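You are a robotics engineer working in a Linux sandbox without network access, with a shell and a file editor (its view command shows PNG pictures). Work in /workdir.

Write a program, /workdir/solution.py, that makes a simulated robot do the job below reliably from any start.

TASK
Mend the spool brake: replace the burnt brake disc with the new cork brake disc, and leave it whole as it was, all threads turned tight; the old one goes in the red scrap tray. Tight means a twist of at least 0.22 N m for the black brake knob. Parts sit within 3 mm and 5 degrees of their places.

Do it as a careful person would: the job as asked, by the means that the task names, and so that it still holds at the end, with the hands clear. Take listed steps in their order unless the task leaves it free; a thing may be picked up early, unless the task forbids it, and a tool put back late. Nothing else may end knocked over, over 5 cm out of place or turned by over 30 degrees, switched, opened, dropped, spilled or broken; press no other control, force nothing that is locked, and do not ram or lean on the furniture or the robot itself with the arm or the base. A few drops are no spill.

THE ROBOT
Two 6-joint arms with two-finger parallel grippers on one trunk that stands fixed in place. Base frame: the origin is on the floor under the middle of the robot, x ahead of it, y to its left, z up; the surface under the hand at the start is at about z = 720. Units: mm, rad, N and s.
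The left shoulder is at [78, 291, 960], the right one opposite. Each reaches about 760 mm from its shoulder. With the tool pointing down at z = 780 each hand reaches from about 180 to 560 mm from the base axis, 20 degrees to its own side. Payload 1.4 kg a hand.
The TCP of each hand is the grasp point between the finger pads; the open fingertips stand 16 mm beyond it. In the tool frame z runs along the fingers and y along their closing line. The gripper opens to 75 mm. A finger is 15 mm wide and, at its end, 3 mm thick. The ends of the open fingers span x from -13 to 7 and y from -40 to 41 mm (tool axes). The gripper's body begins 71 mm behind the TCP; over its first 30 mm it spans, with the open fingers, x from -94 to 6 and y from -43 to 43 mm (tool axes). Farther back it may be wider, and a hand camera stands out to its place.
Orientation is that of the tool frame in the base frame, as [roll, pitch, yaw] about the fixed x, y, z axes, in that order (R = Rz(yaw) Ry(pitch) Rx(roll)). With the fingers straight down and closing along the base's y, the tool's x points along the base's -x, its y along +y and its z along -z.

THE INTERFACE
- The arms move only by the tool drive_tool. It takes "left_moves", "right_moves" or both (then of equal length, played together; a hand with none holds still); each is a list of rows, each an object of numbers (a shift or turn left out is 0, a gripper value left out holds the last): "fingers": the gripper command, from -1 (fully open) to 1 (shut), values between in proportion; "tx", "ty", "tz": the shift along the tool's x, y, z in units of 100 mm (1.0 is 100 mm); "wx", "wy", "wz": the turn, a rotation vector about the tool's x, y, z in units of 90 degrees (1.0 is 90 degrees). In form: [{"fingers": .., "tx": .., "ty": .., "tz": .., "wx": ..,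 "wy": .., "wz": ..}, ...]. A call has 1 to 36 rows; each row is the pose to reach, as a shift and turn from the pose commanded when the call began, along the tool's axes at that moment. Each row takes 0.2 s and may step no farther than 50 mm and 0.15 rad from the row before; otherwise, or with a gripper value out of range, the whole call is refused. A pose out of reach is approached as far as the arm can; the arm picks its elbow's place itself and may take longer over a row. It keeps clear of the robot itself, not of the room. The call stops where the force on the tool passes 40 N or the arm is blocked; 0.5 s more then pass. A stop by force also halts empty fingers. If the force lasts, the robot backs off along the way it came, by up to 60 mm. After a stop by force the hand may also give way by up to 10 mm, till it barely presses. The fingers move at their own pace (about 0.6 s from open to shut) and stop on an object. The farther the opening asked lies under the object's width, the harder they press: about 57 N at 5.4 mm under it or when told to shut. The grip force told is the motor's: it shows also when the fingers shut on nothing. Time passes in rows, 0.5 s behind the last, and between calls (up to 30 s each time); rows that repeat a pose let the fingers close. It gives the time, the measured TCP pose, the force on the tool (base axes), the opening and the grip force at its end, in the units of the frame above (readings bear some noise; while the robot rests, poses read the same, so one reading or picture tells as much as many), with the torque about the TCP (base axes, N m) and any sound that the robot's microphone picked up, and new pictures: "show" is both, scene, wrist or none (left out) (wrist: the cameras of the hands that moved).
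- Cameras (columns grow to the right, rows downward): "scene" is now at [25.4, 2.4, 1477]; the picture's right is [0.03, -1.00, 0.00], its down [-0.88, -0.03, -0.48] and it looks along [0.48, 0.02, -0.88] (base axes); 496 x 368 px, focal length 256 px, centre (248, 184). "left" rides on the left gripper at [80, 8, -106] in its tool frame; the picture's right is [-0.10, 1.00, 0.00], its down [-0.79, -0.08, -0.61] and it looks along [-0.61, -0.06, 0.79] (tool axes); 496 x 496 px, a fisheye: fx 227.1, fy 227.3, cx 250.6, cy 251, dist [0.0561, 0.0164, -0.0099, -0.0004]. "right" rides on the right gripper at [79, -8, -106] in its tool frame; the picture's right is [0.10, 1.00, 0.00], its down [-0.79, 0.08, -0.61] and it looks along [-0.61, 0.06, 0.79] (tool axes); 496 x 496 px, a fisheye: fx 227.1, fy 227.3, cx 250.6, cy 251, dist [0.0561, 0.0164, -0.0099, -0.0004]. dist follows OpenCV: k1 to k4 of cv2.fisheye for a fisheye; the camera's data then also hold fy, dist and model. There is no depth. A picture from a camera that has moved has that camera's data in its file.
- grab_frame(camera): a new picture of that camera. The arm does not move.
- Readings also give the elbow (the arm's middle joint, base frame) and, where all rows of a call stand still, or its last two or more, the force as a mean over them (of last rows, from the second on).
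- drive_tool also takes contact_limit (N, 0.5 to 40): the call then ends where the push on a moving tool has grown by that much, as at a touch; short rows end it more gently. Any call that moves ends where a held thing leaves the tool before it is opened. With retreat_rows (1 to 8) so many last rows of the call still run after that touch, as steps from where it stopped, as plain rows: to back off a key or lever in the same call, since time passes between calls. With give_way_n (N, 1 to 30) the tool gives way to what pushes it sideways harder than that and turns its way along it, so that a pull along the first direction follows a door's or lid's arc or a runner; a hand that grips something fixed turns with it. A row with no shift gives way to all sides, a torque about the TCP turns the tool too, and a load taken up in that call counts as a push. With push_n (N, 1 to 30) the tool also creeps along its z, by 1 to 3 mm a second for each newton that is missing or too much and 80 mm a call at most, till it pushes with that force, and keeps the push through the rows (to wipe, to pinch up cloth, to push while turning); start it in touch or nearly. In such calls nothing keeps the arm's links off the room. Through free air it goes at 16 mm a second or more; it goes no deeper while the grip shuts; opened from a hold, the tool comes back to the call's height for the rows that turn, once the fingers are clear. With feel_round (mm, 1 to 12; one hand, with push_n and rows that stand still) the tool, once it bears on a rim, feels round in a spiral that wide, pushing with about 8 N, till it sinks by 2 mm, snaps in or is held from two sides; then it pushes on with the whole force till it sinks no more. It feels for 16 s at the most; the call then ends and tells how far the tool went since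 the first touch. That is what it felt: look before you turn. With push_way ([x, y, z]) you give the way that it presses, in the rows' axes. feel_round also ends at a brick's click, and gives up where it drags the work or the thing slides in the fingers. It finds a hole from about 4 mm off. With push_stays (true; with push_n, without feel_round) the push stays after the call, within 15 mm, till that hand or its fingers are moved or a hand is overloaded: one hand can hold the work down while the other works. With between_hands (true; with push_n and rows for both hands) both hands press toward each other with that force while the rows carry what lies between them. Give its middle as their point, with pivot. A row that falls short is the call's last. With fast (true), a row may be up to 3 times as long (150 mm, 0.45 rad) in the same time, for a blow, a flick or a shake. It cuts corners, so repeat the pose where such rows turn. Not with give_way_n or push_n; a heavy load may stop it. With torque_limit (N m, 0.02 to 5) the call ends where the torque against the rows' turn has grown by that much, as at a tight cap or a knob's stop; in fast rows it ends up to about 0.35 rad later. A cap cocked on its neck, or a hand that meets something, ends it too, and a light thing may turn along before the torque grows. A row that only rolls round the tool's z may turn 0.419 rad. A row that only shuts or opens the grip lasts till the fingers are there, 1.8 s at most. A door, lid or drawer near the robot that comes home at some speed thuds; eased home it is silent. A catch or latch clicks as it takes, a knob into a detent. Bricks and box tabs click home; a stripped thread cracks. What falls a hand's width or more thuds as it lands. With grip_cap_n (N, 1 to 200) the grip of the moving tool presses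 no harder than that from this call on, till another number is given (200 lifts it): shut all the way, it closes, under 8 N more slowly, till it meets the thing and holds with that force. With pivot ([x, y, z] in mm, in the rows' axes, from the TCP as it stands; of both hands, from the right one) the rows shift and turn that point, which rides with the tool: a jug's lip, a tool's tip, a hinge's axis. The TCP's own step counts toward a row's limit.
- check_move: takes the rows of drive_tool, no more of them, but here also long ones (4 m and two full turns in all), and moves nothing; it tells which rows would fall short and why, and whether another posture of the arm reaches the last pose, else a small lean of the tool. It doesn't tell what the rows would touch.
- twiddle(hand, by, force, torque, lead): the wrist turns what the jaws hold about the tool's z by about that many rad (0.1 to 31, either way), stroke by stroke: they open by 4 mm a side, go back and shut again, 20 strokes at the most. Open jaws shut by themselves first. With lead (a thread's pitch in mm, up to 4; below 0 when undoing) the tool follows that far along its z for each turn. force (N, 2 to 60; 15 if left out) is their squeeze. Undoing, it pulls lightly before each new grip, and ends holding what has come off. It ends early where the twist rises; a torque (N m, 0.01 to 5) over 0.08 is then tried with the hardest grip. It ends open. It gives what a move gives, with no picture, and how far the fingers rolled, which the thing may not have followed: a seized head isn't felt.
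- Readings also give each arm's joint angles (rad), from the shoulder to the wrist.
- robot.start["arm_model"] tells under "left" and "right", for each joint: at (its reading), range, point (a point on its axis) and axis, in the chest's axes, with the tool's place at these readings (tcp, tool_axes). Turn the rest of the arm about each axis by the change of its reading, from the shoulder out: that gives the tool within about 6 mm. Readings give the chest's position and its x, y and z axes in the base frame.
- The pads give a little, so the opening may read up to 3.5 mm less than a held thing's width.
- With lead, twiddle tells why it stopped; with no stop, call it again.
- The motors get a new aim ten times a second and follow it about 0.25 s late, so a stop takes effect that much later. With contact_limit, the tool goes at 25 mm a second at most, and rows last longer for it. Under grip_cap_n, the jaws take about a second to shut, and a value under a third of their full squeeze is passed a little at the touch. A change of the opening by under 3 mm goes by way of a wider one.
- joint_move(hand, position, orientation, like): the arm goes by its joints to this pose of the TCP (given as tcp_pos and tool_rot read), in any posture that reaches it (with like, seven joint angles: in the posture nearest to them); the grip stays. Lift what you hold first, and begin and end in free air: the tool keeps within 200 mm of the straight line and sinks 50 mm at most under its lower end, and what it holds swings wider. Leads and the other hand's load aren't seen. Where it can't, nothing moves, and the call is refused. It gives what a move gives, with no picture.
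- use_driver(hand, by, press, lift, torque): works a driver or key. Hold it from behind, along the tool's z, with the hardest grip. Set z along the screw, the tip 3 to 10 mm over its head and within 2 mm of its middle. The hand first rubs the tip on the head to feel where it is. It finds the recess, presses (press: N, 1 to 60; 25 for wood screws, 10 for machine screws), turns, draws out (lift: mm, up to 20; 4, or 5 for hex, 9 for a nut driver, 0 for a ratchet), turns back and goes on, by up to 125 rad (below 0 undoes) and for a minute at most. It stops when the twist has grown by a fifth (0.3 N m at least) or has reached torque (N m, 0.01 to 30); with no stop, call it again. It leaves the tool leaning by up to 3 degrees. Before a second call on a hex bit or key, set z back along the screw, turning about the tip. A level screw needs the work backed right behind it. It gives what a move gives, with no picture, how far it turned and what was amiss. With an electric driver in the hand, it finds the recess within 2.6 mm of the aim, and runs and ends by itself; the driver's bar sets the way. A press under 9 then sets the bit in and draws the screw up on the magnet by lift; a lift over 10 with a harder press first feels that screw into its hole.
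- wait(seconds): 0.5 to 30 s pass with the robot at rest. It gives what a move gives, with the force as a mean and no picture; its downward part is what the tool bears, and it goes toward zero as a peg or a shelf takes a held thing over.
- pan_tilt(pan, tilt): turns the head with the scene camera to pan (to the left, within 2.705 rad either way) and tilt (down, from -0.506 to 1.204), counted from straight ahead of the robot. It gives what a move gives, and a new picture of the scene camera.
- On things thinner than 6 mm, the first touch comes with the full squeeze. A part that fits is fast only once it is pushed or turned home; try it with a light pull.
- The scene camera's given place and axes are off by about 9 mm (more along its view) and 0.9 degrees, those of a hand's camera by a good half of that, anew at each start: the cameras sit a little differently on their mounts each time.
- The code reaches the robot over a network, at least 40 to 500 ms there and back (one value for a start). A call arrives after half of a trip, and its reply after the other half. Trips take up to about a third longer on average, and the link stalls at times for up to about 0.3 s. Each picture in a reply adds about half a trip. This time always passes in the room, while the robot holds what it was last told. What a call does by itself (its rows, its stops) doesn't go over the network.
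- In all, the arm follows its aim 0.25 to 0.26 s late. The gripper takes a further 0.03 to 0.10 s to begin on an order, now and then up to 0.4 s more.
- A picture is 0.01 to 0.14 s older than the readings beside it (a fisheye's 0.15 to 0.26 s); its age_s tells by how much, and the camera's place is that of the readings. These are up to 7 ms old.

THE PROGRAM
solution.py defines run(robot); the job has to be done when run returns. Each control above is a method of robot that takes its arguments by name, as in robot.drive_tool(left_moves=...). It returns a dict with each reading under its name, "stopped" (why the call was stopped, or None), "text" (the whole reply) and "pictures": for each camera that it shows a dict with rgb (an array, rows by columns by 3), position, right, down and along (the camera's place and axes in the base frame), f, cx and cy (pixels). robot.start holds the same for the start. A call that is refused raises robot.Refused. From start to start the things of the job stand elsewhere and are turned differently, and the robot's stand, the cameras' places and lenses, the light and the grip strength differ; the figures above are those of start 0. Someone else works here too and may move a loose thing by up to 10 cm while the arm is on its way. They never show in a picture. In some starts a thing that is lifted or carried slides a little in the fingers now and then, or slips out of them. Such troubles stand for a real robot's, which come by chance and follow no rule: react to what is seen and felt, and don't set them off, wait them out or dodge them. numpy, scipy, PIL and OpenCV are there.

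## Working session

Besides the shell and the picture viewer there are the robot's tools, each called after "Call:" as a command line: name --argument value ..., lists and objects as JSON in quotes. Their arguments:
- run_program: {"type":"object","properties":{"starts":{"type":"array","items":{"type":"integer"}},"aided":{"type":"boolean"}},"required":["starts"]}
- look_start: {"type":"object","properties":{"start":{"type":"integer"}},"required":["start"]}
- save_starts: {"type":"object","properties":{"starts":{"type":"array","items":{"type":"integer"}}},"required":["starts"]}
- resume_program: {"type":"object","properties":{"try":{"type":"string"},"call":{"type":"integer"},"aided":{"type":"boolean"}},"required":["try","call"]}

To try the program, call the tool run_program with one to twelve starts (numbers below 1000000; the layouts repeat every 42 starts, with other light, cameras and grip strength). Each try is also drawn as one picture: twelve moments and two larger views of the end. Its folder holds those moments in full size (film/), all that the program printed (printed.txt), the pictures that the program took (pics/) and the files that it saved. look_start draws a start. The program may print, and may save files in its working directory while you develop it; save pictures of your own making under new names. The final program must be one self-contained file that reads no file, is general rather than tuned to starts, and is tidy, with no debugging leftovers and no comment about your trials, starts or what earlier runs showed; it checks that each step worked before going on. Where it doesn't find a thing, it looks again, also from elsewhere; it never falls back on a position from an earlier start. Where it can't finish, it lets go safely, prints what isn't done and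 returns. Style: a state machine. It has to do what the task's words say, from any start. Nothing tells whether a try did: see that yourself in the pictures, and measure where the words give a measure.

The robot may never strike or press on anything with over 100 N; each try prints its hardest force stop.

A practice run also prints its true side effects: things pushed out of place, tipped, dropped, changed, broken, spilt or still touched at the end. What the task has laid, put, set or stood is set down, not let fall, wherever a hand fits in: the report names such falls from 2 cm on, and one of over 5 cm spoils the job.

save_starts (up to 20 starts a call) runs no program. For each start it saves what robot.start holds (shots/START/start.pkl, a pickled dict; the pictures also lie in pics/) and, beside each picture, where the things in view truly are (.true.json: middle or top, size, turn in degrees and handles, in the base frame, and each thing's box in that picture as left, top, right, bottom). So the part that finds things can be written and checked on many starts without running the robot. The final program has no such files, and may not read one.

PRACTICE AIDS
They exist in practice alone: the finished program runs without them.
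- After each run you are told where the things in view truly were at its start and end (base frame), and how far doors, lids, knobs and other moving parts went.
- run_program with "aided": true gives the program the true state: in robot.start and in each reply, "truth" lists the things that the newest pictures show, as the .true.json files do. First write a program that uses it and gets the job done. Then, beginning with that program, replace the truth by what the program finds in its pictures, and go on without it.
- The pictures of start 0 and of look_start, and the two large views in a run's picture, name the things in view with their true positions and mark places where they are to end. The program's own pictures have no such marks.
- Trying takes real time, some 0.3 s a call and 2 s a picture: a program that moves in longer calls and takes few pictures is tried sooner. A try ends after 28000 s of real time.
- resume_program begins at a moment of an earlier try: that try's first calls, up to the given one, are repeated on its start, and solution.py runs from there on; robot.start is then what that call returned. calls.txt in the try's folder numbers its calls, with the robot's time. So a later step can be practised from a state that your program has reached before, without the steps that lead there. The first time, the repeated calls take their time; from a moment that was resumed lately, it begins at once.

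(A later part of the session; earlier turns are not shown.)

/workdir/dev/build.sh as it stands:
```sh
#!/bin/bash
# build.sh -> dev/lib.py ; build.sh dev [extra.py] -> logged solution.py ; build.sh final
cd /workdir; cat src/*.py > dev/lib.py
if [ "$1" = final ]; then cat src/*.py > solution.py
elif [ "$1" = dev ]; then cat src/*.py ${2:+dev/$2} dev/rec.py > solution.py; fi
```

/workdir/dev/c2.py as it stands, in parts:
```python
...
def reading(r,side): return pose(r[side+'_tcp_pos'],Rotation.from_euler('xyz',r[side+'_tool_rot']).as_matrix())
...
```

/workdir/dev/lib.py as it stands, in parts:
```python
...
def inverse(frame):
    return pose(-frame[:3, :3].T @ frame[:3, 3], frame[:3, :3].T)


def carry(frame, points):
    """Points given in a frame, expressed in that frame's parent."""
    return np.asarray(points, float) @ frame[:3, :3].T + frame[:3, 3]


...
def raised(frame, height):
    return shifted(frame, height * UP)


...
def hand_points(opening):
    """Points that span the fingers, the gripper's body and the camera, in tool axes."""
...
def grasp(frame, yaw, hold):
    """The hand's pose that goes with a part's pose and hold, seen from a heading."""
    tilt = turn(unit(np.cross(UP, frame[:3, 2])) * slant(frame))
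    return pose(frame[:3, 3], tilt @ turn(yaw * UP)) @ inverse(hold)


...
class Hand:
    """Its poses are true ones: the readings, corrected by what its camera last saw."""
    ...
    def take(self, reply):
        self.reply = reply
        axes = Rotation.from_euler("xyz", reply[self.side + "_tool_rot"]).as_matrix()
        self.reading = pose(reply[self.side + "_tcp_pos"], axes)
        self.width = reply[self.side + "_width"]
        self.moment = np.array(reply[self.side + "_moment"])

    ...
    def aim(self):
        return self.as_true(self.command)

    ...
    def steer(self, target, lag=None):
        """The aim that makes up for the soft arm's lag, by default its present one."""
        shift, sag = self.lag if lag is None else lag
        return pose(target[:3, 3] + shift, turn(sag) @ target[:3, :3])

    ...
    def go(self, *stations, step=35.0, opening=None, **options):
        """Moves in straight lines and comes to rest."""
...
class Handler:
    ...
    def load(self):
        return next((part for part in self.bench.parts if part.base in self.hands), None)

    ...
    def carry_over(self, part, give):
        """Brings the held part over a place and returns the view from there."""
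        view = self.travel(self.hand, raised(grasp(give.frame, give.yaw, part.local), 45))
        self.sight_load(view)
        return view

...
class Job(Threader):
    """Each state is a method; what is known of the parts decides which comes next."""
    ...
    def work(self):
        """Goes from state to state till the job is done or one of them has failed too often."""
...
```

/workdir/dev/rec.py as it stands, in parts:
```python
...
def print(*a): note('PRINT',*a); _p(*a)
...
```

```bash
cd /workdir && cat dev/lib.py > solution.py && cat >> solution.py <<'EOF'


class Done(Exception):
    pass


def probe(self, part, base, give):
    import time
    np.set_printoptions(precision=1, suppress=True)
    hand = self.hand
    for n in range(32):
        step = (8, 4, 8, 3)[n % 4]
        self.carry_over(part, give)
        low = hand.steer(raised(grasp(give.frame, give.yaw, part.local), -9))
        try:
            hand.go(raised(low, hand.aim[2, 3] - low[2, 3]), low, step=step); what = "ok"
        except Trouble as t:
            what = "STOP " + str(t)[:20]
        k = [t["centre"] for t in hand.reply.get("truth") or [] if "knob" in t["name"]]
        print(step, what, hand.side, hand.reading[:3, 3], hand.reply[hand.side + "_ft_force"], k, part.local[:3, 3])
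        hand.go(raised(hand.aim, 20), step=8)
    raise Done


def run(robot):
    Job.set_down = probe
    try:
        Job(robot).work()
    except Done:
        raise RuntimeError("probe only")
EOF
```

```text
(no output)
```

Call:
run_program --starts '[2017,1035]' --aided true

```text
start 2017: the program crashed; ended at 549 s after 158 calls; force stops 0; side effects: brake knob is still touched; picture: runs/037_start2017/film.png
truly, at the start (base frame, mm): orange spindle stand middle [416.0, -15.0, 761.0], turned -98.0 degrees; new cork brake disc middle [432.0, 216.0, 745.0], turned -91.0 degrees; grey spool hub middle [416.0, -15.0, 762.0], turned -98.0 degrees; red spring bush middle [416.0, -15.0, 786.0], turned -98.0 degrees; black brake knob middle [416.0, -15.0, 804.0], turned -98.0 degrees; brake scrap top [421.0, -221.0, 724.0], turned -97.0 degrees; red scrap tray middle [421.0, -221.0, 735.0], turned -97.0 degrees; peg board middle [456.0, 172.0, 735.0], turned -91.0 degrees; blue work t-shirt middle [482.0, -442.0, 768.0]; grey laundry tray middle [460.0, -450.0, 750.0], turned 180.0 degrees
truly, at the end (base frame, mm): orange spindle stand middle [415.0, -15.0, 761.0], turned -98.0 degrees; new cork brake disc middle [432.0, 216.0, 745.0], turned -91.0 degrees; grey spool hub middle [415.0, -15.0, 762.0], turned -98.0 degrees; red spring bush middle [415.0, -15.0, 786.0], turned -98.0 degrees; black brake knob middle [555.0, 22.0, 739.0], turned -108.0 degrees; brake scrap top [421.0, -221.0, 724.0], turned -97.0 degrees; peg board middle [456.0, 172.0, 735.0], turned -91.0 degrees; spool brake leaflet middle [768.0, -49.0, 853.0], turned -83.0 degrees; red scrap tray middle [421.0, -221.0, 735.0], turned -97.0 degrees;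 blue work t-shirt middle [482.0, -442.0, 768.0]; grey laundry tray middle [460.0, -450.0, 750.0], turned 180.0 degrees
18.8]
8 ok left [558.6  19.4 739.4] [-0.1, 1.0, 0.7] [[558.0, 22.0, 732.0]] [ 7.2 -0.  18.5]
3 ok left [558.2  18.2 739.3] [-1.6, -0.3, 1.1] [[558.0, 21.0, 732.0]] [ 7.2 -0.  18.6]
8 ok left [556.2  19.  739.4] [-0.2, -0.6, -0.2] [[556.0, 22.0, 732.0]] [ 7.1 -0.1 18.8]
4 ok left [558.4  18.4 739.6] [-1.2, -0.1, 0.3] [[558.0, 21.0, 732.0]] [ 7.3 -0.1 18.3]
8 ok left [558.2  19.5 739.7] [0.4, 1.0, 0.4] [[558.0, 22.0, 732.0]] [ 7.3 -0.  18.3]
3 ok left [555.5  19.4 740.3] [-0.1, -0.1, 0.0] [[555.0, 23.0, 733.0]] [ 7.4 -0.1 18.2]
8 ok left [558.   20.4 739.4] [0.2, -1.0, 0.4] [[557.0, 22.0, 732.0]] [ 7.3 -0.1 18.4]
4 ok left [556.6  19.7 739.5] [-2.4, 0.4, -0.1] [[555.0, 22.0, 732.0]] [ 7.  -0.1 18.9]
8 ok left [555.7  19.4 739.5] [-0.4, -0.4, 1.9] [[555.0, 23.0, 732.0]] [ 7.  -0.2 18.9]
3 ok left [556.   21.3 740. ] [-0.1, -0.1, -0.4] [[555.0, 23.0, 733.0]] [ 6.9 -0.1 19. ]
8 ok left [557.5  18.8 739.8] [-0.5, 0.7, -0.1] [[557.0, 21.0, 732.0]] [ 7.1 -0.  18.6]
4 ok left [558.9  18.5 739.3] [1.2, -0.4, 1.4] [[558.0, 21.0, 732.0]] [ 7.2 -0.  18.5]
8 ok left [556.3  20.  739.2] [-0.4, -0.3, 0.5] [[556.0, 24.0, 732.0]] [ 7.3 -0.1 18.4]
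3 ok left [556.4  20.9 741.1] [0.3, 0.8, -0.2] [[556.0, 23.0, 734.0]] [ 7.4 -0.1 18.2]
8 ok left [556.4  18.9 739.6] [-1.4, 0.6, 0.0] [[556.0, 22.0, 732.0]] [ 7.3 -0.1 18.4]
4 ok left [557.4  18.5 739.4] [-0.9, 0.0, 0.9] [[557.0, 21.0, 732.0]] [ 7.2 -0.1 18.4]
8 ok left [556.3  19.7 739.5] [0.4, -0.5, 0.7] [[556.0, 22.0, 732.0]] [ 7.2 -0.  18.5]
3 ok left [559.3  18.  739.4] [-0.2, -0.2, 1.4] [[559.0, 21.0, 732.0]] [ 7.2 -0.  18.5]
Traceback (most recent call last):
  File "solution.py", line 1830, in run
    Job(robot).work()
    ~~~~~~~~~~~~~~~^^
  File "solution.py", line 1676, in work
    state()
    ~~~~~^^
  File "solution.py", line 1730, in park_knob
    self.bring(self.bench.knob, None)
    ~~~~~~~~~~^^^^^^^^^^^^^^^^^^^^^^^
  File "solution.py", line 1382, in bring
    self.set_down(part, base, give)
    ~~~~~~~~~~~~~^^^^^^^^^^^^^^^^^^
  File "solution.py", line 1824, in probe
    raise Done
<run_path>.Done

During handling of the above exception, another exception occurred:

Traceback (most recent call last):
  File "solution.py", line 1832, in run
    raise RuntimeError("probe only")
RuntimeError: probe only

start 1035: the program crashed; ended at 503 s after 158 calls; force stops 0; side effects: brake knob is still touched; picture: runs/037_start1035/film.png
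truly, at the start (base frame, mm): orange spindle stand middle [465.0, 0.0, 761.0], turned -72.0 degrees; new cork brake disc middle [456.0, 253.0, 745.0], turned -86.0 degrees; grey spool hub middle [465.0, 0.0, 762.0], turned -72.0 degrees; red spring bush middle [465.0, 0.0, 786.0], turned -72.0 degrees; black brake knob middle [465.0, 0.0, 804.0], turned -72.0 degrees; brake scrap top [488.0, -206.0, 724.0], turned -106.0 degrees; red scrap tray middle [488.0, -206.0, 735.0], turned -106.0 degrees; peg board middle [484.0, 212.0, 735.0], turned -86.0 degrees; blue work t-shirt middle [532.0, -442.0, 768.0]; grey laundry tray middle [510.0, -450.0, 750.0], turned 180.0 degrees
truly, at the end (base frame, mm): orange spindle stand middle [463.0, -3.0, 761.0], turned -75.0 degrees; new cork brake disc middle [456.0, 253.0, 745.0], turned -86.0 degrees; grey spool hub middle [463.0, -3.0, 762.0], turned -75.0 degrees; red spring bush middle [463.0, -3.0, 786.0], turned -75.0 degrees; black brake knob middle [580.0, -94.0, 736.0], turned 166.0 degrees; brake scrap top [488.0, -206.0, 724.0], turned -106.0 degrees; red scrap tray middle [488.0, -206.0, 735.0], turned -106.0 degrees; spool brake leaflet middle [836.0, 68.0, 853.0], turned -77.0 degrees; peg board middle [484.0, 212.0, 735.0], turned -86.0 degrees; blue work t-shirt middle [532.0, -442.0, 768.0]; folded blue t-shirt middle [527.0, 517.0, 749.0], turned -89.0 degrees; grey laundry tray middle [510.0, -450.0, 750.0], turned 180.0 degrees; folded blue t-shirt middle [532.0, 522.0, 729.0], turned -91.0 degrees; red towel middle [799.0, -482.0, 735.0]
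-2.2, -1.3, 1.7] [[580.0, -92.0, 733.0]] [ 7.5  0.6 17.7]
3 ok right [586.5 -86.8 736. ] [-1.2, -0.1, 2.7] [[582.0, -91.0, 733.0]] [ 8.4  0.2 15. ]
8 ok right [583.6 -88.9 735.9] [-1.5, -0.2, 1.3] [[579.0, -92.0, 733.0]] [ 7.5  0.5 17.5]
4 ok right [590.5 -85.9 736.4] [-2.9, -0.2, 3.2] [[587.0, -90.0, 734.0]] [10. -0. 11.]
8 ok right [584.8 -88.5 735.9] [-0.9, -0.8, 1.6] [[581.0, -92.0, 733.0]] [ 7.5  0.5 17.3]
3 ok right [589.7 -86.3 736.2] [-3.0, -0.9, 2.1] [[586.0, -90.0, 734.0]] [ 9.7  0.1 11.8]
8 ok right [584.5 -89.1 735.8] [-2.2, -0.4, 1.7] [[580.0, -92.0, 733.0]] [ 7.5  0.5 17.4]
4 ok right [582.4 -89.  735.6] [-2.2, -0.6, 1.0] [[578.0, -93.0, 733.0]] [ 7.3  0.5 18. ]
8 ok right [587.7 -87.1 736.3] [-2.5, -1.0, 3.2] [[584.0, -92.0, 734.0]] [ 9.2  0.3 13. ]
3 ok right [585.  -89.3 736.4] [0.2, -0.2, 0.1] [[581.0, -93.0, 734.0]] [ 7.5  0.5 17.3]
8 ok right [590.1 -86.1 736.1] [-1.6, 0.0, 4.1] [[586.0, -90.0, 734.0]] [10.1  0.  10.9]
4 ok right [584.3 -88.3 735.9] [-1.8, -0.9, 0.8] [[581.0, -93.0, 733.0]] [ 7.5  0.5 17.3]
8 ok right [588.4 -86.5 736.4] [-1.7, -1.2, 3.4] [[585.0, -91.0, 734.0]] [ 9.8  0.2 11.5]
3 ok right [584.9 -88.8 736. ] [-0.2, 0.3, -0.1] [[581.0, -93.0, 733.0]] [ 7.6  0.5 17.2]
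8 ok right [583.2 -88.4 736.5] [-0.6, 0.0, -0.2] [[579.0, -93.0, 734.0]] [ 7.2  0.5 18.1]
4 ok right [587.7 -86.8 736.2] [-1.5, -0.1, 2.6] [[584.0, -91.0, 733.0]] [ 9.6  0.1 12.2]
8 ok right [584.2 -88.5 735.5] [-1.4, -0.3, 1.5] [[580.0, -92.0, 733.0]] [ 7.5  0.5 17.4]
3 ok right [588.5 -86.7 736.5] [-1.4, -2.2, 1.4] [[585.0, -91.0, 734.0]] [ 9.8  0.2 11.6]
Traceback (most recent call last):
  File "solution.py", line 1830, in run
    Job(robot).work()
    ~~~~~~~~~~~~~~~^^
  File "solution.py", line 1676, in work
    state()
    ~~~~~^^
  File "solution.py", line 1730, in park_knob
    self.bring(self.bench.knob, None)
    ~~~~~~~~~~^^^^^^^^^^^^^^^^^^^^^^^
  File "solution.py", line 1382, in bring
    self.set_down(part, base, give)
    ~~~~~~~~~~~~~^^^^^^^^^^^^^^^^^^
  File "solution.py", line 1824, in probe
    raise Done
<run_path>.Done

During handling of the above exception, another exception occurred:

Traceback (most recent call last):
  File "solution.py", line 1832, in run
    raise RuntimeError("probe only")
RuntimeError: probe only
```

```bash
cd /workdir && dev/build.sh final && cmp solution.py dev/solution_030.py; for d in runs/037*; do echo $d; cut -c1-140 $d/printed.txt | head -34; done
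```

```text
runs/037_start1035
8 ok right [584.2 -88.3 735.9] [-3.5, -2.3, 4.1] [[580.0, -92.0, 734.0]] [ 7.7  0.7 17.5]
4 ok right [586.1 -88.1 736.3] [-1.7, -1.6, 0.9] [[581.0, -92.0, 734.0]] [ 7.5  0.7 18. ]
8 ok right [590.1 -86.2 736.9] [-2.1, -0.2, 3.4] [[586.0, -90.0, 734.0]] [10.   0.3 11.6]
3 ok right [583.7 -88.7 736.5] [-1.3, -0.3, 0.9] [[579.0, -92.0, 734.0]] [ 7.7  0.6 17.4]
8 ok right [582.4 -89.7 736.1] [0.3, 0.5, 1.6] [[578.0, -93.0, 733.0]] [ 7.5  0.7 18.1]
4 ok right [590.  -85.7 736.9] [-4.2, -1.6, 3.6] [[587.0, -91.0, 734.0]] [10.3  0.3 10.8]
8 ok right [583.3 -87.8 736.4] [0.7, 0.6, 1.0] [[579.0, -92.0, 733.0]] [ 7.5  0.5 17.4]
3 ok right [588.1 -86.8 736.4] [-0.7, 0.7, 3.2] [[584.0, -90.0, 734.0]] [ 9.6  0.2 12. ]
8 ok right [585.6 -87.9 736. ] [0.6, 0.3, 2.3] [[582.0, -91.0, 733.0]] [ 7.5  0.5 17.3]
4 ok right [585.  -87.6 735.9] [-0.4, -0.8, 0.2] [[581.0, -91.0, 733.0]] [ 7.3  0.6 18. ]
8 ok right [590.1 -85.9 736.5] [-2.2, -0.2, 2.2] [[586.0, -90.0, 734.0]] [ 9.9  0.1 11.4]
3 ok right [584.4 -88.7 736. ] [-1.8, -0.6, 1.0] [[580.0, -93.0, 733.0]] [ 7.6  0.5 17.3]
8 ok right [587.7 -85.9 736.4] [-1.1, -0.3, 2.5] [[584.0, -90.0, 734.0]] [ 9.5  0.1 12.3]
4 ok right [584.5 -88.7 735.9] [-1.0, -0.2, 0.5] [[580.0, -92.0, 733.0]] [ 7.4  0.5 17.5]
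8 ok right [584.1 -88.  735.7] [-2.2, -1.3, 1.7] [[580.0, -92.0, 733.0]] [ 7.5  0.6 17.7]
3 ok right [586.5 -86.8 736. ] [-1.2, -0.1, 2.7] [[582.0, -91.0, 733.0]] [ 8.4  0.2 15. ]
8 ok right [583.6 -88.9 735.9] [-1.5, -0.2, 1.3] [[579.0, -92.0, 733.0]] [ 7.5  0.5 17.5]
4 ok right [590.5 -85.9 736.4] [-2.9, -0.2, 3.2] [[587.0, -90.0, 734.0]] [10. -0. 11.]
8 ok right [584.8 -88.5 735.9] [-0.9, -0.8, 1.6] [[581.0, -92.0, 733.0]] [ 7.5  0.5 17.3]
3 ok right [589.7 -86.3 736.2] [-3.0, -0.9, 2.1] [[586.0, -90.0, 734.0]] [ 9.7  0.1 11.8]
8 ok right [584.5 -89.1 735.8] [-2.2, -0.4, 1.7] [[580.0, -92.0, 733.0]] [ 7.5  0.5 17.4]
4 ok right [582.4 -89.  735.6] [-2.2, -0.6, 1.0] [[578.0, -93.0, 733.0]] [ 7.3  0.5 18. ]
8 ok right [587.7 -87.1 736.3] [-2.5, -1.0, 3.2] [[584.0, -92.0, 734.0]] [ 9.2  0.3 13. ]
3 ok right [585.  -89.3 736.4] [0.2, -0.2, 0.1] [[581.0, -93.0, 734.0]] [ 7.5  0.5 17.3]
8 ok right [590.1 -86.1 736.1] [-1.6, 0.0, 4.1] [[586.0, -90.0, 734.0]] [10.1  0.  10.9]
4 ok right [584.3 -88.3 735.9] [-1.8, -0.9, 0.8] [[581.0, -93.0, 733.0]] [ 7.5  0.5 17.3]
8 ok right [588.4 -86.5 736.4] [-1.7, -1.2, 3.4] [[585.0, -91.0, 734.0]] [ 9.8  0.2 11.5]
3 ok right [584.9 -88.8 736. ] [-0.2, 0.3, -0.1] [[581.0, -93.0, 733.0]] [ 7.6  0.5 17.2]
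8 ok right [583.2 -88.4 736.5] [-0.6, 0.0, -0.2] [[579.0, -93.0, 734.0]] [ 7.2  0.5 18.1]
4 ok right [587.7 -86.8 736.2] [-1.5, -0.1, 2.6] [[584.0, -91.0, 733.0]] [ 9.6  0.1 12.2]
8 ok right [584.2 -88.5 735.5] [-1.4, -0.3, 1.5] [[580.0, -92.0, 733.0]] [ 7.5  0.5 17.4]
3 ok right [588.5 -86.7 736.5] [-1.4, -2.2, 1.4] [[585.0, -91.0, 734.0]] [ 9.8  0.2 11.6]
Traceback (most recent call last):
  File "solution.py", line 1830, in run
runs/037_start2017
8 ok left [557.9  19.1 739.5] [2.9, -1.9, 1.5] [[557.0, 21.0, 732.0]] [ 6.9 -0.1 19. ]
4 ok left [557.1  19.4 739.5] [-1.9, 0.9, 0.9] [[556.0, 22.0, 732.0]] [ 7.1 -0.  18.7]
8 ok left [557.3  19.8 740.2] [-0.5, 0.6, 1.3] [[556.0, 22.0, 733.0]] [ 7.2 -0.1 18.5]
3 ok left [557.3  18.7 739.4] [-1.8, 0.6, 0.6] [[557.0, 22.0, 732.0]] [ 7.3 -0.1 18.4]
8 ok left [557.9  19.3 739. ] [-2.0, 1.0, 1.5] [[557.0, 22.0, 732.0]] [ 7.  -0.2 19. ]
4 ok left [555.8  22.4 739.1] [-2.1, 0.9, 2.2] [[554.0, 24.0, 732.0]] [ 6.9 -0.2 19.1]
8 ok left [558.2  19.2 739.4] [-0.7, 0.9, 0.9] [[557.0, 22.0, 732.0]] [ 7.1 -0.1 18.7]
3 ok left [557.   19.4 739.4] [-2.3, 0.4, 0.6] [[556.0, 22.0, 732.0]] [ 7.2 -0.  18.5]
8 ok left [554.5  21.9 739.3] [-1.3, -0.1, 1.3] [[553.0, 24.0, 732.0]] [ 7.1 -0.  18.7]
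4 ok left [558.1  18.5 739.6] [1.0, 0.3, 0.5] [[557.0, 21.0, 732.0]] [ 6.9 -0.1 18.9]
8 ok left [556.9  20.7 739. ] [-1.6, 1.2, 1.1] [[556.0, 23.0, 732.0]] [ 7.  -0.1 18.9]
3 ok left [556.   19.9 739.4] [-2.2, 0.9, 0.8] [[555.0, 23.0, 732.0]] [ 7.1 -0.1 18.8]
8 ok left [559.2  18.5 739.5] [-0.9, 1.1, 1.8] [[559.0, 21.0, 732.0]] [ 7.3 -0.1 18.3]
4 ok left [555.2  21.  739.4] [-2.5, 0.2, 1.7] [[555.0, 24.0, 732.0]] [ 7.  -0.1 18.8]
8 ok left [558.6  19.4 739.4] [-0.1, 1.0, 0.7] [[558.0, 22.0, 732.0]] [ 7.2 -0.  18.5]
3 ok left [558.2  18.2 739.3] [-1.6, -0.3, 1.1] [[558.0, 21.0, 732.0]] [ 7.2 -0.  18.6]
8 ok left [556.2  19.  739.4] [-0.2, -0.6, -0.2] [[556.0, 22.0, 732.0]] [ 7.1 -0.1 18.8]
4 ok left [558.4  18.4 739.6] [-1.2, -0.1, 0.3] [[558.0, 21.0, 732.0]] [ 7.3 -0.1 18.3]
8 ok left [558.2  19.5 739.7] [0.4, 1.0, 0.4] [[558.0, 22.0, 732.0]] [ 7.3 -0.  18.3]
3 ok left [555.5  19.4 740.3] [-0.1, -0.1, 0.0] [[555.0, 23.0, 733.0]] [ 7.4 -0.1 18.2]
8 ok left [558.   20.4 739.4] [0.2, -1.0, 0.4] [[557.0, 22.0, 732.0]] [ 7.3 -0.1 18.4]
4 ok left [556.6  19.7 739.5] [-2.4, 0.4, -0.1] [[555.0, 22.0, 732.0]] [ 7.  -0.1 18.9]
8 ok left [555.7  19.4 739.5] [-0.4, -0.4, 1.9] [[555.0, 23.0, 732.0]] [ 7.  -0.2 18.9]
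3 ok left [556.   21.3 740. ] [-0.1, -0.1, -0.4] [[555.0, 23.0, 733.0]] [ 6.9 -0.1 19. ]
8 ok left [557.5  18.8 739.8] [-0.5, 0.7, -0.1] [[557.0, 21.0, 732.0]] [ 7.1 -0.  18.6]
4 ok left [558.9  18.5 739.3] [1.2, -0.4, 1.4] [[558.0, 21.0, 732.0]] [ 7.2 -0.  18.5]
8 ok left [556.3  20.  739.2] [-0.4, -0.3, 0.5] [[556.0, 24.0, 732.0]] [ 7.3 -0.1 18.4]
3 ok left [556.4  20.9 741.1] [0.3, 0.8, -0.2] [[556.0, 23.0, 734.0]] [ 7.4 -0.1 18.2]
8 ok left [556.4  18.9 739.6] [-1.4, 0.6, 0.0] [[556.0, 22.0, 732.0]] [ 7.3 -0.1 18.4]
4 ok left [557.4  18.5 739.4] [-0.9, 0.0, 0.9] [[557.0, 21.0, 732.0]] [ 7.2 -0.1 18.4]
8 ok left [556.3  19.7 739.5] [0.4, -0.5, 0.7] [[556.0, 22.0, 732.0]] [ 7.2 -0.  18.5]
3 ok left [559.3  18.  739.4] [-0.2, -0.2, 1.4] [[559.0, 21.0, 732.0]] [ 7.2 -0.  18.5]
Traceback (most recent call last):
  File "solution.py", line 1830, in run
```

```bash
cd /workdir && python3 - <<'EOF'
import pickle
L=pickle.load(open('runs/035_start2017/log.pkl','rb'))
rows=L[64]['kw']['left_moves']
src=open('dev/lib.py').read()+'''

ROWS = %r

def run(robot):
    np.set_printoptions(precision=1, suppress=True)
    h = Hand.__new__(Hand); h.robot, h.side = robot, "left"
    h.take(robot.start); h.offset, h.tilt = np.zeros(3), np.eye(3)
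    top = h.reading
    r = robot.drive_tool(left_moves=ROWS)
    print("exact", r["stopped"], r["left_tcp_pos"], r["left_ft_force"])
    h.take(r); h.command = h.reading
    h.go(top, step=15)
    for depth in (56, 60, 64):
      for step in (8, 4, 8, 4, 8, 4, 8, 4):
        low = raised(top, -depth)
        try:
            h.go(low, step=step); what = "ok"
        except Trouble as t:
            what = "STOP " + str(t)[:18]
        print(depth, step, what, h.reading[:3, 3], h.reply["left_ft_force"])
        h.go(top, step=15)
''' % rows
open('solution.py','w').write(src)
EOF
```

```text
(no output)
```

Call:
resume_program --try "035_start2017" --call 63 --aided true

```text
start 2017: the program ran to its end; ended at 418 s after 50 calls; force stops 1, the hardest at 40 N; side effects: none; picture: runs/038_start2017/film.png
truly, at the start (base frame, mm): orange spindle stand middle [416.0, -15.0, 761.0], turned -98.0 degrees; new cork brake disc middle [432.0, 216.0, 745.0], turned -91.0 degrees; grey spool hub middle [416.0, -15.0, 762.0], turned -98.0 degrees; red spring bush middle [416.0, -15.0, 786.0], turned -98.0 degrees; black brake knob middle [416.0, -15.0, 804.0], turned -98.0 degrees; brake scrap top [421.0, -221.0, 724.0], turned -97.0 degrees; red scrap tray middle [421.0, -221.0, 735.0], turned -97.0 degrees; peg board middle [456.0, 172.0, 735.0], turned -91.0 degrees; blue work t-shirt middle [482.0, -442.0, 768.0]; grey laundry tray middle [460.0, -450.0, 750.0], turned 180.0 degrees
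truly, at the end (base frame, mm): orange spindle stand middle [416.0, -15.0, 761.0], turned -98.0 degrees; new cork brake disc middle [432.0, 216.0, 745.0], turned -91.0 degrees; grey spool hub middle [416.0, -15.0, 762.0], turned -98.0 degrees; red spring bush middle [416.0, -15.0, 786.0], turned -98.0 degrees; black brake knob middle [373.0, 317.0, 732.0], turned 158.0 degrees; brake scrap top [421.0, -221.0, 724.0], turned -97.0 degrees; peg board middle [456.0, 172.0, 735.0], turned -91.0 degrees; folded blue t-shirt middle [477.0, 518.0, 749.0], turned -89.0 degrees; folded blue t-shirt middle [482.0, 522.0, 729.0], turned -91.0 degrees; blue work t-shirt middle [482.0, -442.0, 768.0]; grey laundry tray middle [460.0, -450.0, 750.0], turned 180.0 degrees; red scrap tray middle [421.0, -221.0, 735.0], turned -97.0 degrees
exact None [344.5, 309.1, 735.5] [-2.2, 0.3, 10.6]
56 8 ok [344.6 309.2 734.7] [-5.1, -1.0, 21.5]
56 4 ok [344.  310.3 734.9] [-4.9, -1.1, 20.2]
56 8 ok [344.9 310.5 734.9] [-4.9, -0.5, 19.9]
56 4 ok [343.5 310.  734.7] [-5.0, -1.4, 19.5]
56 8 ok [343.8 310.3 734.9] [-4.9, -1.4, 19.9]
56 4 ok [343.9 310.8 735.1] [-4.6, -0.7, 19.9]
56 8 ok [344.5 310.8 734.7] [-5.3, -0.5, 20.8]
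56 4 ok [343.7 310.7 734.6] [-6.3, -1.3, 20.4]
60 8 ok [345.1 311.  734.4] [-5.8, -2.5, 25.0]
60 4 ok [345.  309.9 734.7] [-5.0, -1.1, 24.8]
60 8 ok [344.7 310.7 734.6] [-6.3, -2.4, 24.9]
60 4 ok [343.1 309.2 734.4] [-6.5, -0.8, 24.4]
60 8 STOP stopped in row 8 ( [346.1 311.4 735.9] [0.9, 0.2, -0.1]
60 4 STOP stopped in row 16  [382.5 317.4 761.1] [1.2, -0.4, 2.3]
60 8 ok [338.9 311.2 745.1] [-5.9, -1.0, 27.3]
60 4 ok [339.5 310.4 745.1] [-5.5, -0.9, 26.2]
64 8 ok [338.9 310.9 744.6] [-6.8, -1.8, 30.1]
64 4 ok [339.7 311.  744.7] [-7.7, -1.9, 29.7]
64 8 ok [337.9 310.7 744.1] [-7.1, -1.8, 29.7]
64 4 ok [338.8 310.1 744.3] [-6.4, -1.7, 29.8]
64 8 ok [339.4 310.8 744. ] [-7.5, -1.2, 30.2]
64 4 ok [339.5 310.7 743.6] [-7.6, -0.9, 29.6]
64 8 ok [338.7 310.7 734.8] [-2.6, 1.3, 18.9]
64 4 ok [338.8 309.6 734.7] [-6.1, 0.3, 19.5]
```

```bash
cd /workdir && dev/build.sh final && cmp solution.py dev/solution_030.py; cat runs/038*/printed.txt | cut -c1-200
```

```text
exact None [344.5, 309.1, 735.5] [-2.2, 0.3, 10.6]
56 8 ok [344.6 309.2 734.7] [-5.1, -1.0, 21.5]
56 4 ok [344.  310.3 734.9] [-4.9, -1.1, 20.2]
56 8 ok [344.9 310.5 734.9] [-4.9, -0.5, 19.9]
56 4 ok [343.5 310.  734.7] [-5.0, -1.4, 19.5]
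56 8 ok [343.8 310.3 734.9] [-4.9, -1.4, 19.9]
56 4 ok [343.9 310.8 735.1] [-4.6, -0.7, 19.9]
56 8 ok [344.5 310.8 734.7] [-5.3, -0.5, 20.8]
56 4 ok [343.7 310.7 734.6] [-6.3, -1.3, 20.4]
60 8 ok [345.1 311.  734.4] [-5.8, -2.5, 25.0]
60 4 ok [345.  309.9 734.7] [-5.0, -1.1, 24.8]
60 8 ok [344.7 310.7 734.6] [-6.3, -2.4, 24.9]
60 4 ok [343.1 309.2 734.4] [-6.5, -0.8, 24.4]
60 8 STOP stopped in row 8 ( [346.1 311.4 735.9] [0.9, 0.2, -0.1]
60 4 STOP stopped in row 16  [382.5 317.4 761.1] [1.2, -0.4, 2.3]
60 8 ok [338.9 311.2 745.1] [-5.9, -1.0, 27.3]
60 4 ok [339.5 310.4 745.1] [-5.5, -0.9, 26.2]
64 8 ok [338.9 310.9 744.6] [-6.8, -1.8, 30.1]
64 4 ok [339.7 311.  744.7] [-7.7, -1.9, 29.7]
64 8 ok [337.9 310.7 744.1] [-7.1, -1.8, 29.7]
64 4 ok [338.8 310.1 744.3] [-6.4, -1.7, 29.8]
64 8 ok [339.4 310.8 744. ] [-7.5, -1.2, 30.2]
64 4 ok [339.5 310.7 743.6] [-7.6, -0.9, 29.6]
64 8 ok [338.7 310.7 734.8] [-2.6, 1.3, 18.9]
64 4 ok [338.8 309.6 734.7] [-6.1, 0.3, 19.5]
```

```bash
cd /workdir && awk '{t=$2; if($1>=56 && $1<=90) printf "%s:%.1f ", $1, t-p; p=t} END{print ""}' runs/023_start1035/calls.txt; ls runs/023_start1035/pics | grep png | sed -n 12,30p | tr '\n' ' '; echo; cat > dev/h5.py <<'EOF'
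import glob,pickle,numpy as np,sys
sys.path.insert(0,'/workdir/dev')
from lib import *
# height of the lowest fingertip over the knob's underside at parking, and the press there
for d in sorted(glob.glob('/workdir/runs/02[4-7]_start*')+glob.glob('/workdir/runs/035*')+sum([glob.glob('/workdir/runs/%s_start*'%a) for a in sys.argv[1:]],[])):
    L=pickle.load(open(d+'/log.pkl','rb')); out=open(d+'/out.txt').read().split('\n')
    a=[int(l.split()[0]) for l in out if 'STATE park_knob' in l][0]
    e=L[a+1]; local=inverse(e['frame']@inverse(e['mount']))@e['parts']['knob']
    tips=carry(inverse(local),hand_points(0)[:2])[:,2].min()
    r=L[a+2]['r']; s=e['side']; k=[t['centre'][2] for t in r.get('truth') or [] if 'knob' in t['name']]
    print(d[-13:],'tips %.1f'%tips,'knob z at landing',k,'Fz',r[s+'_ft_force'][2],'radius %.0f'%np.hypot(r[s+'_tcp_pos'][0]-78,abs(r[s+'_tcp_pos'][1])-291),'STOP' if r['stopped'] else '')
EOF
python3 dev/h5.py
```

```text
56:4.7 57:3.5 58:4.4 59:3.6 60:4.8 61:3.6 62:1.1 63:1.0 64:8.0 65:3.5 66:1.4 67:1.2 68:1.9 69:8.7 70:7.1 71:2.5 72:2.5 73:2.0 74:1.7 75:2.4 76:6.4 77:3.5 78:1.4 79:1.2 80:2.0 81:8.2 82:5.4 83:4.2 84:2.5 85:2.4 86:1.4 87:3.4 88:3.4 89:3.2 90:1.4 
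018_right.png 019_right.png 089_right.png 090_right.png 095_right.png 096_right.png 098_right.png 099_right.png 100_right.png 101_right.png 104_right.png 105_right.png 109_right.png 112_left.png 113_left.png 115_left.png 116_left.png 118_left.png 119_left.png 
024_start1035 tips 0.7 knob z at landing [732.0] Fz 10.2 radius 339 
/025_start126 tips -3.6 knob z at landing [736.0] Fz 11.1 radius 334 
/025_start127 tips 2.5 knob z at landing [732.0] Fz 6.7 radius 295 
/025_start128 tips 2.1 knob z at landing [732.0] Fz 10.7 radius 276 
/025_start129 tips 2.5 knob z at landing [732.0] Fz 5.7 radius 429 
/025_start130 tips 0.1 knob z at landing [733.0] Fz 6.2 radius 394 
/025_start131 tips 0.4 knob z at landing [732.0] Fz 5.5 radius 427 
/025_start132 tips 3.3 knob z at landing [732.0] Fz 8.1 radius 293 
/025_start133 tips 2.7 knob z at landing [732.0] Fz 13.2 radius 216 
/025_start134 tips 0.8 knob z at landing [732.0] Fz 6.8 radius 372 
/025_start135 tips 0.9 knob z at landing [733.0] Fz 9.6 radius 309 
/025_start136 tips 0.2 knob z at landing [733.0] Fz 4.5 radius 463 
/025_start137 tips 1.5 knob z at landing [732.0] Fz 8.1 radius 336 
026_start1035 tips 1.9 knob z at landing [732.0] Fz 7.7 radius 342 
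/026_start121 tips 1.5 knob z at landing [732.0] Fz 8.1 radius 361 
/026_start123 tips 2.7 knob z at landing [732.0] Fz 5.5 radius 479 
/026_start127 tips 3.5 knob z at landing [732.0] Fz 5.1 radius 292 
/026_start128 tips 3.1 knob z at landing [732.0] Fz 10.5 radius 261 
/026_start134 tips 3.3 knob z at landing [732.0] Fz 3.9 radius 411 
/026_start138 tips -0.6 knob z at landing [732.0] Fz 7.5 radius 349 
/026_start139 tips 2.0 knob z at landing [732.0] Fz 8.9 radius 332 
/026_start140 tips 0.1 knob z at landing [733.0] Fz 4.3 radius 473 
/026_start141 tips 2.3 knob z at landing [732.0] Fz 8.2 radius 324 
/026_start142 tips 1.7 knob z at landing [732.0] Fz 9.8 radius 286 
/026_start143 tips 1.6 knob z at landing [732.0] Fz 4.0 radius 453 
/027_start144 tips 2.3 knob z at landing [732.0] Fz 2.5 radius 536 
/027_start145 tips 1.4 knob z at landing [732.0] Fz 4.5 radius 409 
/027_start146 tips 3.7 knob z at landing [732.0] Fz 11.7 radius 214 
/027_start147 tips 1.4 knob z at landing [732.0] Fz 6.2 radius 252 
/027_start148 tips 2.9 knob z at landing [732.0] Fz 4.9 radius 361 
/027_start149 tips 3.8 knob z at landing [732.0] Fz 4.0 radius 451 
/027_start150 tips 2.2 knob z at landing [732.0] Fz 6.3 radius 311 
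/027_start151 tips 1.0 knob z at landing [732.0] Fz 5.4 radius 348 
/027_start152 tips 0.4 knob z at landing [733.0] Fz 4.4 radius 483 
/027_start153 tips 2.0 knob z at landing [732.0] Fz 5.5 radius 341 
/027_start154 tips 0.7 knob z at landing [733.0] Fz 7.3 radius 334 
/027_start155 tips 0.8 knob z at landing [732.0] Fz 14.7 radius 249 
035_start2017 tips -0.0 knob z at landing [733.0] Fz 1.4 radius 268 STOP
035_start2018 tips -0.3 knob z at landing [733.0] Fz 21.9 radius 264 
```

View /workdir/runs/038_start2017/film.png

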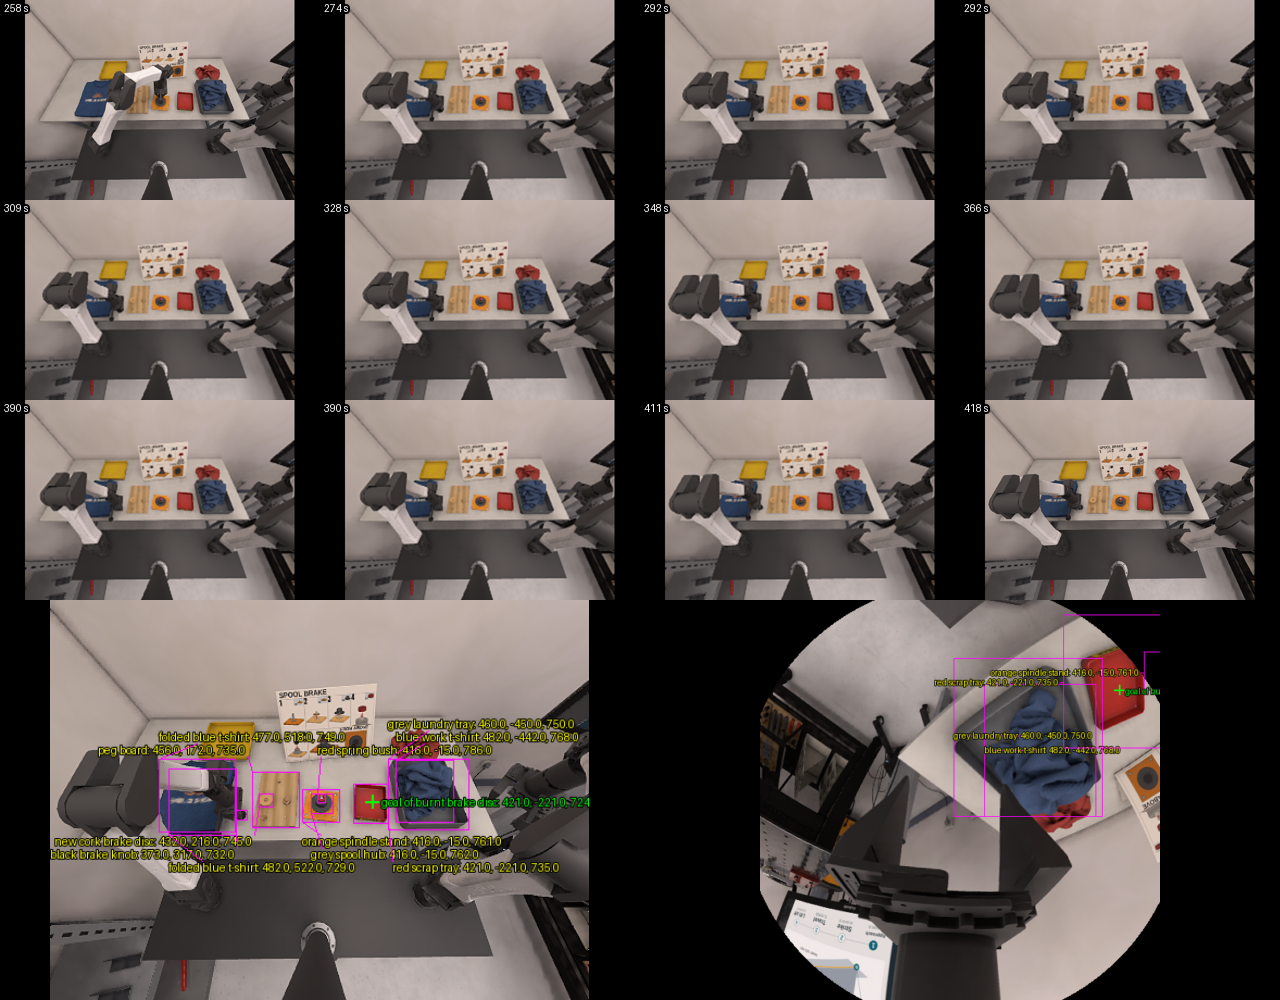

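```bash
cd /workdir && cat dev/lib.py > solution.py && cat >> solution.py <<'EOF'


def run(robot):
    np.set_printoptions(precision=1, suppress=True)
    h = Hand.__new__(Hand); h.robot, h.side = robot, "left"
    h.take(robot.start); h.offset, h.tilt = np.zeros(3), np.eye(3)
    h.command = top = h.reading
    def safe(*a, **k):
        try:
            h.go(*a, **k)
        except Trouble as t:
            return str(t)
    def series(name, depth, count):
        stops, forces, zs = 0, [], []
        for n in range(count):
            what = safe(raised(top, -depth), step=8)
            if what:
                stops += 1; print("  ", name, n, what[:90], h.reading[:3, 3], h.width)
            else:
                forces.append(h.reply["left_ft_force"][2]); zs.append(h.reading[2, 3])
            safe(raised(top, -20), step=15)
        print(name, "stops", stops, "of", count, "force %.1f z %.1f" % (np.median(forces), np.median(zs)), "width", h.width)
    def regrip(height):
        safe(raised(top, -52), step=8); safe(opening=62)
        safe(raised(top, -20), step=8); safe(raised(top, height), step=8)
        print("regrip at", h.reading[:3, 3]); safe(opening=31); safe(raised(top, -20), step=8)
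    regrip(-44)
    series("higher hold", 52, 100)
    regrip(-54)
    series("tips level", 57, 100)
    safe(raised(top, -52), step=8); safe(opening=70); safe(raised(top, -20), step=8)
    series("empty tips", 57, 100)
EOF
```

```text
(no output)
```

Call:
resume_program --try "035_start2017" --call 63

```text
start 2017: the program ran to its end; ended at 1616 s after 615 calls; force stops 19, the hardest at 40 N; side effects: none; picture: runs/039_start2017/film.png
truly, at the start (base frame, mm): orange spindle stand middle [416.0, -15.0, 761.0], turned -98.0 degrees; new cork brake disc middle [432.0, 216.0, 745.0], turned -91.0 degrees; grey spool hub middle [416.0, -15.0, 762.0], turned -98.0 degrees; red spring bush middle [416.0, -15.0, 786.0], turned -98.0 degrees; black brake knob middle [416.0, -15.0, 804.0], turned -98.0 degrees; brake scrap top [421.0, -221.0, 724.0], turned -97.0 degrees; red scrap tray middle [421.0, -221.0, 735.0], turned -97.0 degrees; peg board middle [456.0, 172.0, 735.0], turned -91.0 degrees; blue work t-shirt middle [482.0, -442.0, 768.0]; grey laundry tray middle [460.0, -450.0, 750.0], turned 180.0 degrees
truly, at the end (base frame, mm): orange spindle stand middle [416.0, -15.0, 761.0], turned -98.0 degrees; new cork brake disc middle [432.0, 216.0, 745.0], turned -91.0 degrees; grey spool hub middle [416.0, -15.0, 762.0], turned -98.0 degrees; red spring bush middle [416.0, -15.0, 786.0], turned -98.0 degrees; black brake knob middle [336.0, 308.0, 732.0], turned -164.0 degrees; brake scrap top [421.0, -221.0, 724.0], turned -97.0 degrees; peg board middle [456.0, 172.0, 735.0], turned -91.0 degrees; folded blue t-shirt middle [477.0, 518.0, 749.0], turned -89.0 degrees; folded blue t-shirt middle [482.0, 522.0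, 729.0], turned -91.0 degrees; blue work t-shirt middle [482.0, -442.0, 768.0]; grey laundry tray middle [460.0, -450.0, 750.0], turned 180.0 degrees; red scrap tray middle [421.0, -221.0, 735.0], turned -97.0 degrees
ips level 1 stopped in row 6 (left hand): the force on the tool passed its limit at 40 N (the readings [344.5 311.  736. ] 41.5
   tips level 2 stopped in row 6 (left hand): the force on the tool passed its limit at 40 N (the readings [344.2 309.6 735.9] 41.5
   tips level 18 stopped in row 6 (left hand): the force on the tool passed its limit at 40 N (the readings [344.9 309.4 735.9] 41.5
   tips level 20 stopped in row 6 (left hand): the force on the tool passed its limit at 40 N (the readings [344.7 309.  735.9] 41.5
   tips level 25 stopped in row 6 (left hand): the force on the tool passed its limit at 40 N (the readings [343.8 308.9 736. ] 41.5
   tips level 31 stopped in row 6 (left hand): the force on the tool passed its limit at 40 N (the readings [343.7 310.8 735.8] 41.5
   tips level 32 stopped in row 6 (left hand): the force on the tool passed its limit at 40 N (the readings [345.1 309.6 735.8] 41.5
   tips level 35 stopped in row 6 (left hand): the force on the tool passed its limit at 40 N (the readings [344.  309.6 735.9] 41.5
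   tips level 41 stopped in row 6 (left hand): the force on the tool passed its limit at 40 N (the readings [343.8 309.2 735.9] 41.5
   tips level 84 stopped in row 6 (left hand): the force on the tool passed its limit at 40 N (the readings [344.4 310.6 738.8] 41.3
tips level stops 10 of 100 force 12.9 z 735.4 width 41.3
   empty tips 2 stopped in row 6 (left hand): the force on the tool passed its limit at 40 N (the readings [345.7 310.7 736.1] 59.8
   empty tips 23 stopped in row 6 (left hand): the force on the tool passed its limit at 40 N (the readings [345.6 310.2 735.9] 59.6
   empty tips 39 stopped in row 6 (left hand): the force on the tool passed its limit at 40 N (the readings [345.5 310.2 736.1] 59.8
   empty tips 68 stopped in row 6 (left hand): the force on the tool passed its limit at 40 N (the readings [345.1 309.4 736.1] 59.7
   empty tips 72 stopped in row 6 (left hand): the force on the tool passed its limit at 40 N (the readings [346.2 308.9 735.7] 59.5
   empty tips 82 stopped in row 6 (left hand): the force on the tool passed its limit at 40 N (the readings [345.5 309.7 735.9] 59.5
   empty tips 90 stopped in row 6 (left hand): the force on the tool passed its limit at 40 N (the readings [344.7 308.9 735.9] 59.6
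   empty tips 95 stopped in row 6 (left hand): the force on the tool passed its limit at 40 N (the readings [345.3 308.9 735.9] 59.3
empty tips stops 8 of 100 force 11.6 z 735.3 width 59.6
```

```bash
cd /workdir && dev/build.sh final && cmp solution.py dev/solution_030.py; cat runs/039*/printed.txt | cut -c1-200
```

```text
regrip at [344.9 307.8 739.5]
higher hold stops 0 of 100 force 29.1 z 755.5 width 41.9
regrip at [345.3 310.2 735.6]
   tips level 1 stopped in row 6 (left hand): the force on the tool passed its limit at 40 N (the readings [344.5 311.  736. ] 41.5
   tips level 2 stopped in row 6 (left hand): the force on the tool passed its limit at 40 N (the readings [344.2 309.6 735.9] 41.5
   tips level 18 stopped in row 6 (left hand): the force on the tool passed its limit at 40 N (the readings [344.9 309.4 735.9] 41.5
   tips level 20 stopped in row 6 (left hand): the force on the tool passed its limit at 40 N (the readings [344.7 309.  735.9] 41.5
   tips level 25 stopped in row 6 (left hand): the force on the tool passed its limit at 40 N (the readings [343.8 308.9 736. ] 41.5
   tips level 31 stopped in row 6 (left hand): the force on the tool passed its limit at 40 N (the readings [343.7 310.8 735.8] 41.5
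   tips level 32 stopped in row 6 (left hand): the force on the tool passed its limit at 40 N (the readings [345.1 309.6 735.8] 41.5
   tips level 35 stopped in row 6 (left hand): the force on the tool passed its limit at 40 N (the readings [344.  309.6 735.9] 41.5
   tips level 41 stopped in row 6 (left hand): the force on the tool passed its limit at 40 N (the readings [343.8 309.2 735.9] 41.5
   tips level 84 stopped in row 6 (left hand): the force on the tool passed its limit at 40 N (the readings [344.4 310.6 738.8] 41.3
tips level stops 10 of 100 force 12.9 z 735.4 width 41.3
   empty tips 2 stopped in row 6 (left hand): the force on the tool passed its limit at 40 N (the readings [345.7 310.7 736.1] 59.8
   empty tips 23 stopped in row 6 (left hand): the force on the tool passed its limit at 40 N (the readings [345.6 310.2 735.9] 59.6
   empty tips 39 stopped in row 6 (left hand): the force on the tool passed its limit at 40 N (the readings [345.5 310.2 736.1] 59.8
   empty tips 68 stopped in row 6 (left hand): the force on the tool passed its limit at 40 N (the readings [345.1 309.4 736.1] 59.7
   empty tips 72 stopped in row 6 (left hand): the force on the tool passed its limit at 40 N (the readings [346.2 308.9 735.7] 59.5
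   empty tips 82 stopped in row 6 (left hand): the force on the tool passed its limit at 40 N (the readings [345.5 309.7 735.9] 59.5
   empty tips 90 stopped in row 6 (left hand): the force on the tool passed its limit at 40 N (the readings [344.7 308.9 735.9] 59.6
   empty tips 95 stopped in row 6 (left hand): the force on the tool passed its limit at 40 N (the readings [345.3 308.9 735.9] 59.3
empty tips stops 8 of 100 force 11.6 z 735.3 width 59.6
```

```bash
cd /workdir && cat dev/lib.py > solution.py && cat >> solution.py <<'EOF'


def run(robot):
    np.set_printoptions(precision=1, suppress=True)
    h = Hand.__new__(Hand); h.robot, h.side = robot, "left"
    h.take(robot.start); h.offset, h.tilt = np.zeros(3), np.eye(3)
    h.command = top = h.reading
    def safe(*a, **k):
        try:
            h.go(*a, **k)
        except Trouble as t:
            return str(t)
    def series(step, depth, count):
        stops, forces, zs = 0, [], []
        for n in range(count):
            what = safe(raised(top, -depth), step=step)
            if what:
                stops += 1; print("  ", step, n, what[:70], h.reading[:3, 3])
            else:
                forces.append(h.reply["left_ft_force"][2]); zs.append(h.reading[2, 3])
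            safe(raised(top, -28 + (n % 7) * 0.5), step=15)
        print("step", step, "stops", stops, "of", count, "force %.1f z %.1f" % (np.median(forces), np.median(zs)))
    safe(raised(top, -52), step=4); safe(opening=70); safe(raised(top, -28), step=8)
    series(4, 57, 100)
    series(8, 57, 50)
EOF
```

```text
(no output)
```

Call:
resume_program --try "035_start2017" --call 63

```text
start 2017: the program ran to its end; ended at 983 s after 303 calls; force stops 1, the hardest at 40 N; side effects: none; picture: runs/040_start2017/film.png
truly, at the start (base frame, mm): orange spindle stand middle [416.0, -15.0, 761.0], turned -98.0 degrees; new cork brake disc middle [432.0, 216.0, 745.0], turned -91.0 degrees; grey spool hub middle [416.0, -15.0, 762.0], turned -98.0 degrees; red spring bush middle [416.0, -15.0, 786.0], turned -98.0 degrees; black brake knob middle [416.0, -15.0, 804.0], turned -98.0 degrees; brake scrap top [421.0, -221.0, 724.0], turned -97.0 degrees; red scrap tray middle [421.0, -221.0, 735.0], turned -97.0 degrees; peg board middle [456.0, 172.0, 735.0], turned -91.0 degrees; blue work t-shirt middle [482.0, -442.0, 768.0]; grey laundry tray middle [460.0, -450.0, 750.0], turned 180.0 degrees
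truly, at the end (base frame, mm): orange spindle stand middle [416.0, -15.0, 761.0], turned -98.0 degrees; new cork brake disc middle [432.0, 216.0, 745.0], turned -91.0 degrees; grey spool hub middle [416.0, -15.0, 762.0], turned -98.0 degrees; red spring bush middle [416.0, -15.0, 786.0], turned -98.0 degrees; black brake knob middle [342.0, 308.0, 732.0], turned -162.0 degrees; brake scrap top [421.0, -221.0, 724.0], turned -97.0 degrees; peg board middle [456.0, 172.0, 735.0], turned -91.0 degrees; folded blue t-shirt middle [477.0, 518.0, 749.0], turned -89.0 degrees; folded blue t-shirt middle [482.0, 522.0, 729.0], turned -91.0 degrees; blue work t-shirt middle [482.0, -442.0, 768.0]; grey laundry tray middle [460.0, -450.0, 750.0], turned 180.0 degrees; red scrap tray middle [421.0, -221.0, 735.0], turned -97.0 degrees
step 4 stops 0 of 100 force 11.7 z 735.2
   8 46 stopped in row 5 (left hand): the force on the tool passed its limit a [345.5 310.1 735.8]
step 8 stops 1 of 50 force 11.1 z 735.2
```

```bash
cd /workdir && dev/build.sh final && cmp solution.py dev/solution_030.py; cat runs/040*/printed.txt | cut -c1-200
```

```text
step 4 stops 0 of 100 force 11.7 z 735.2
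   8 46 stopped in row 5 (left hand): the force on the tool passed its limit a [345.5 310.1 735.8]
step 8 stops 1 of 50 force 11.1 z 735.2
```

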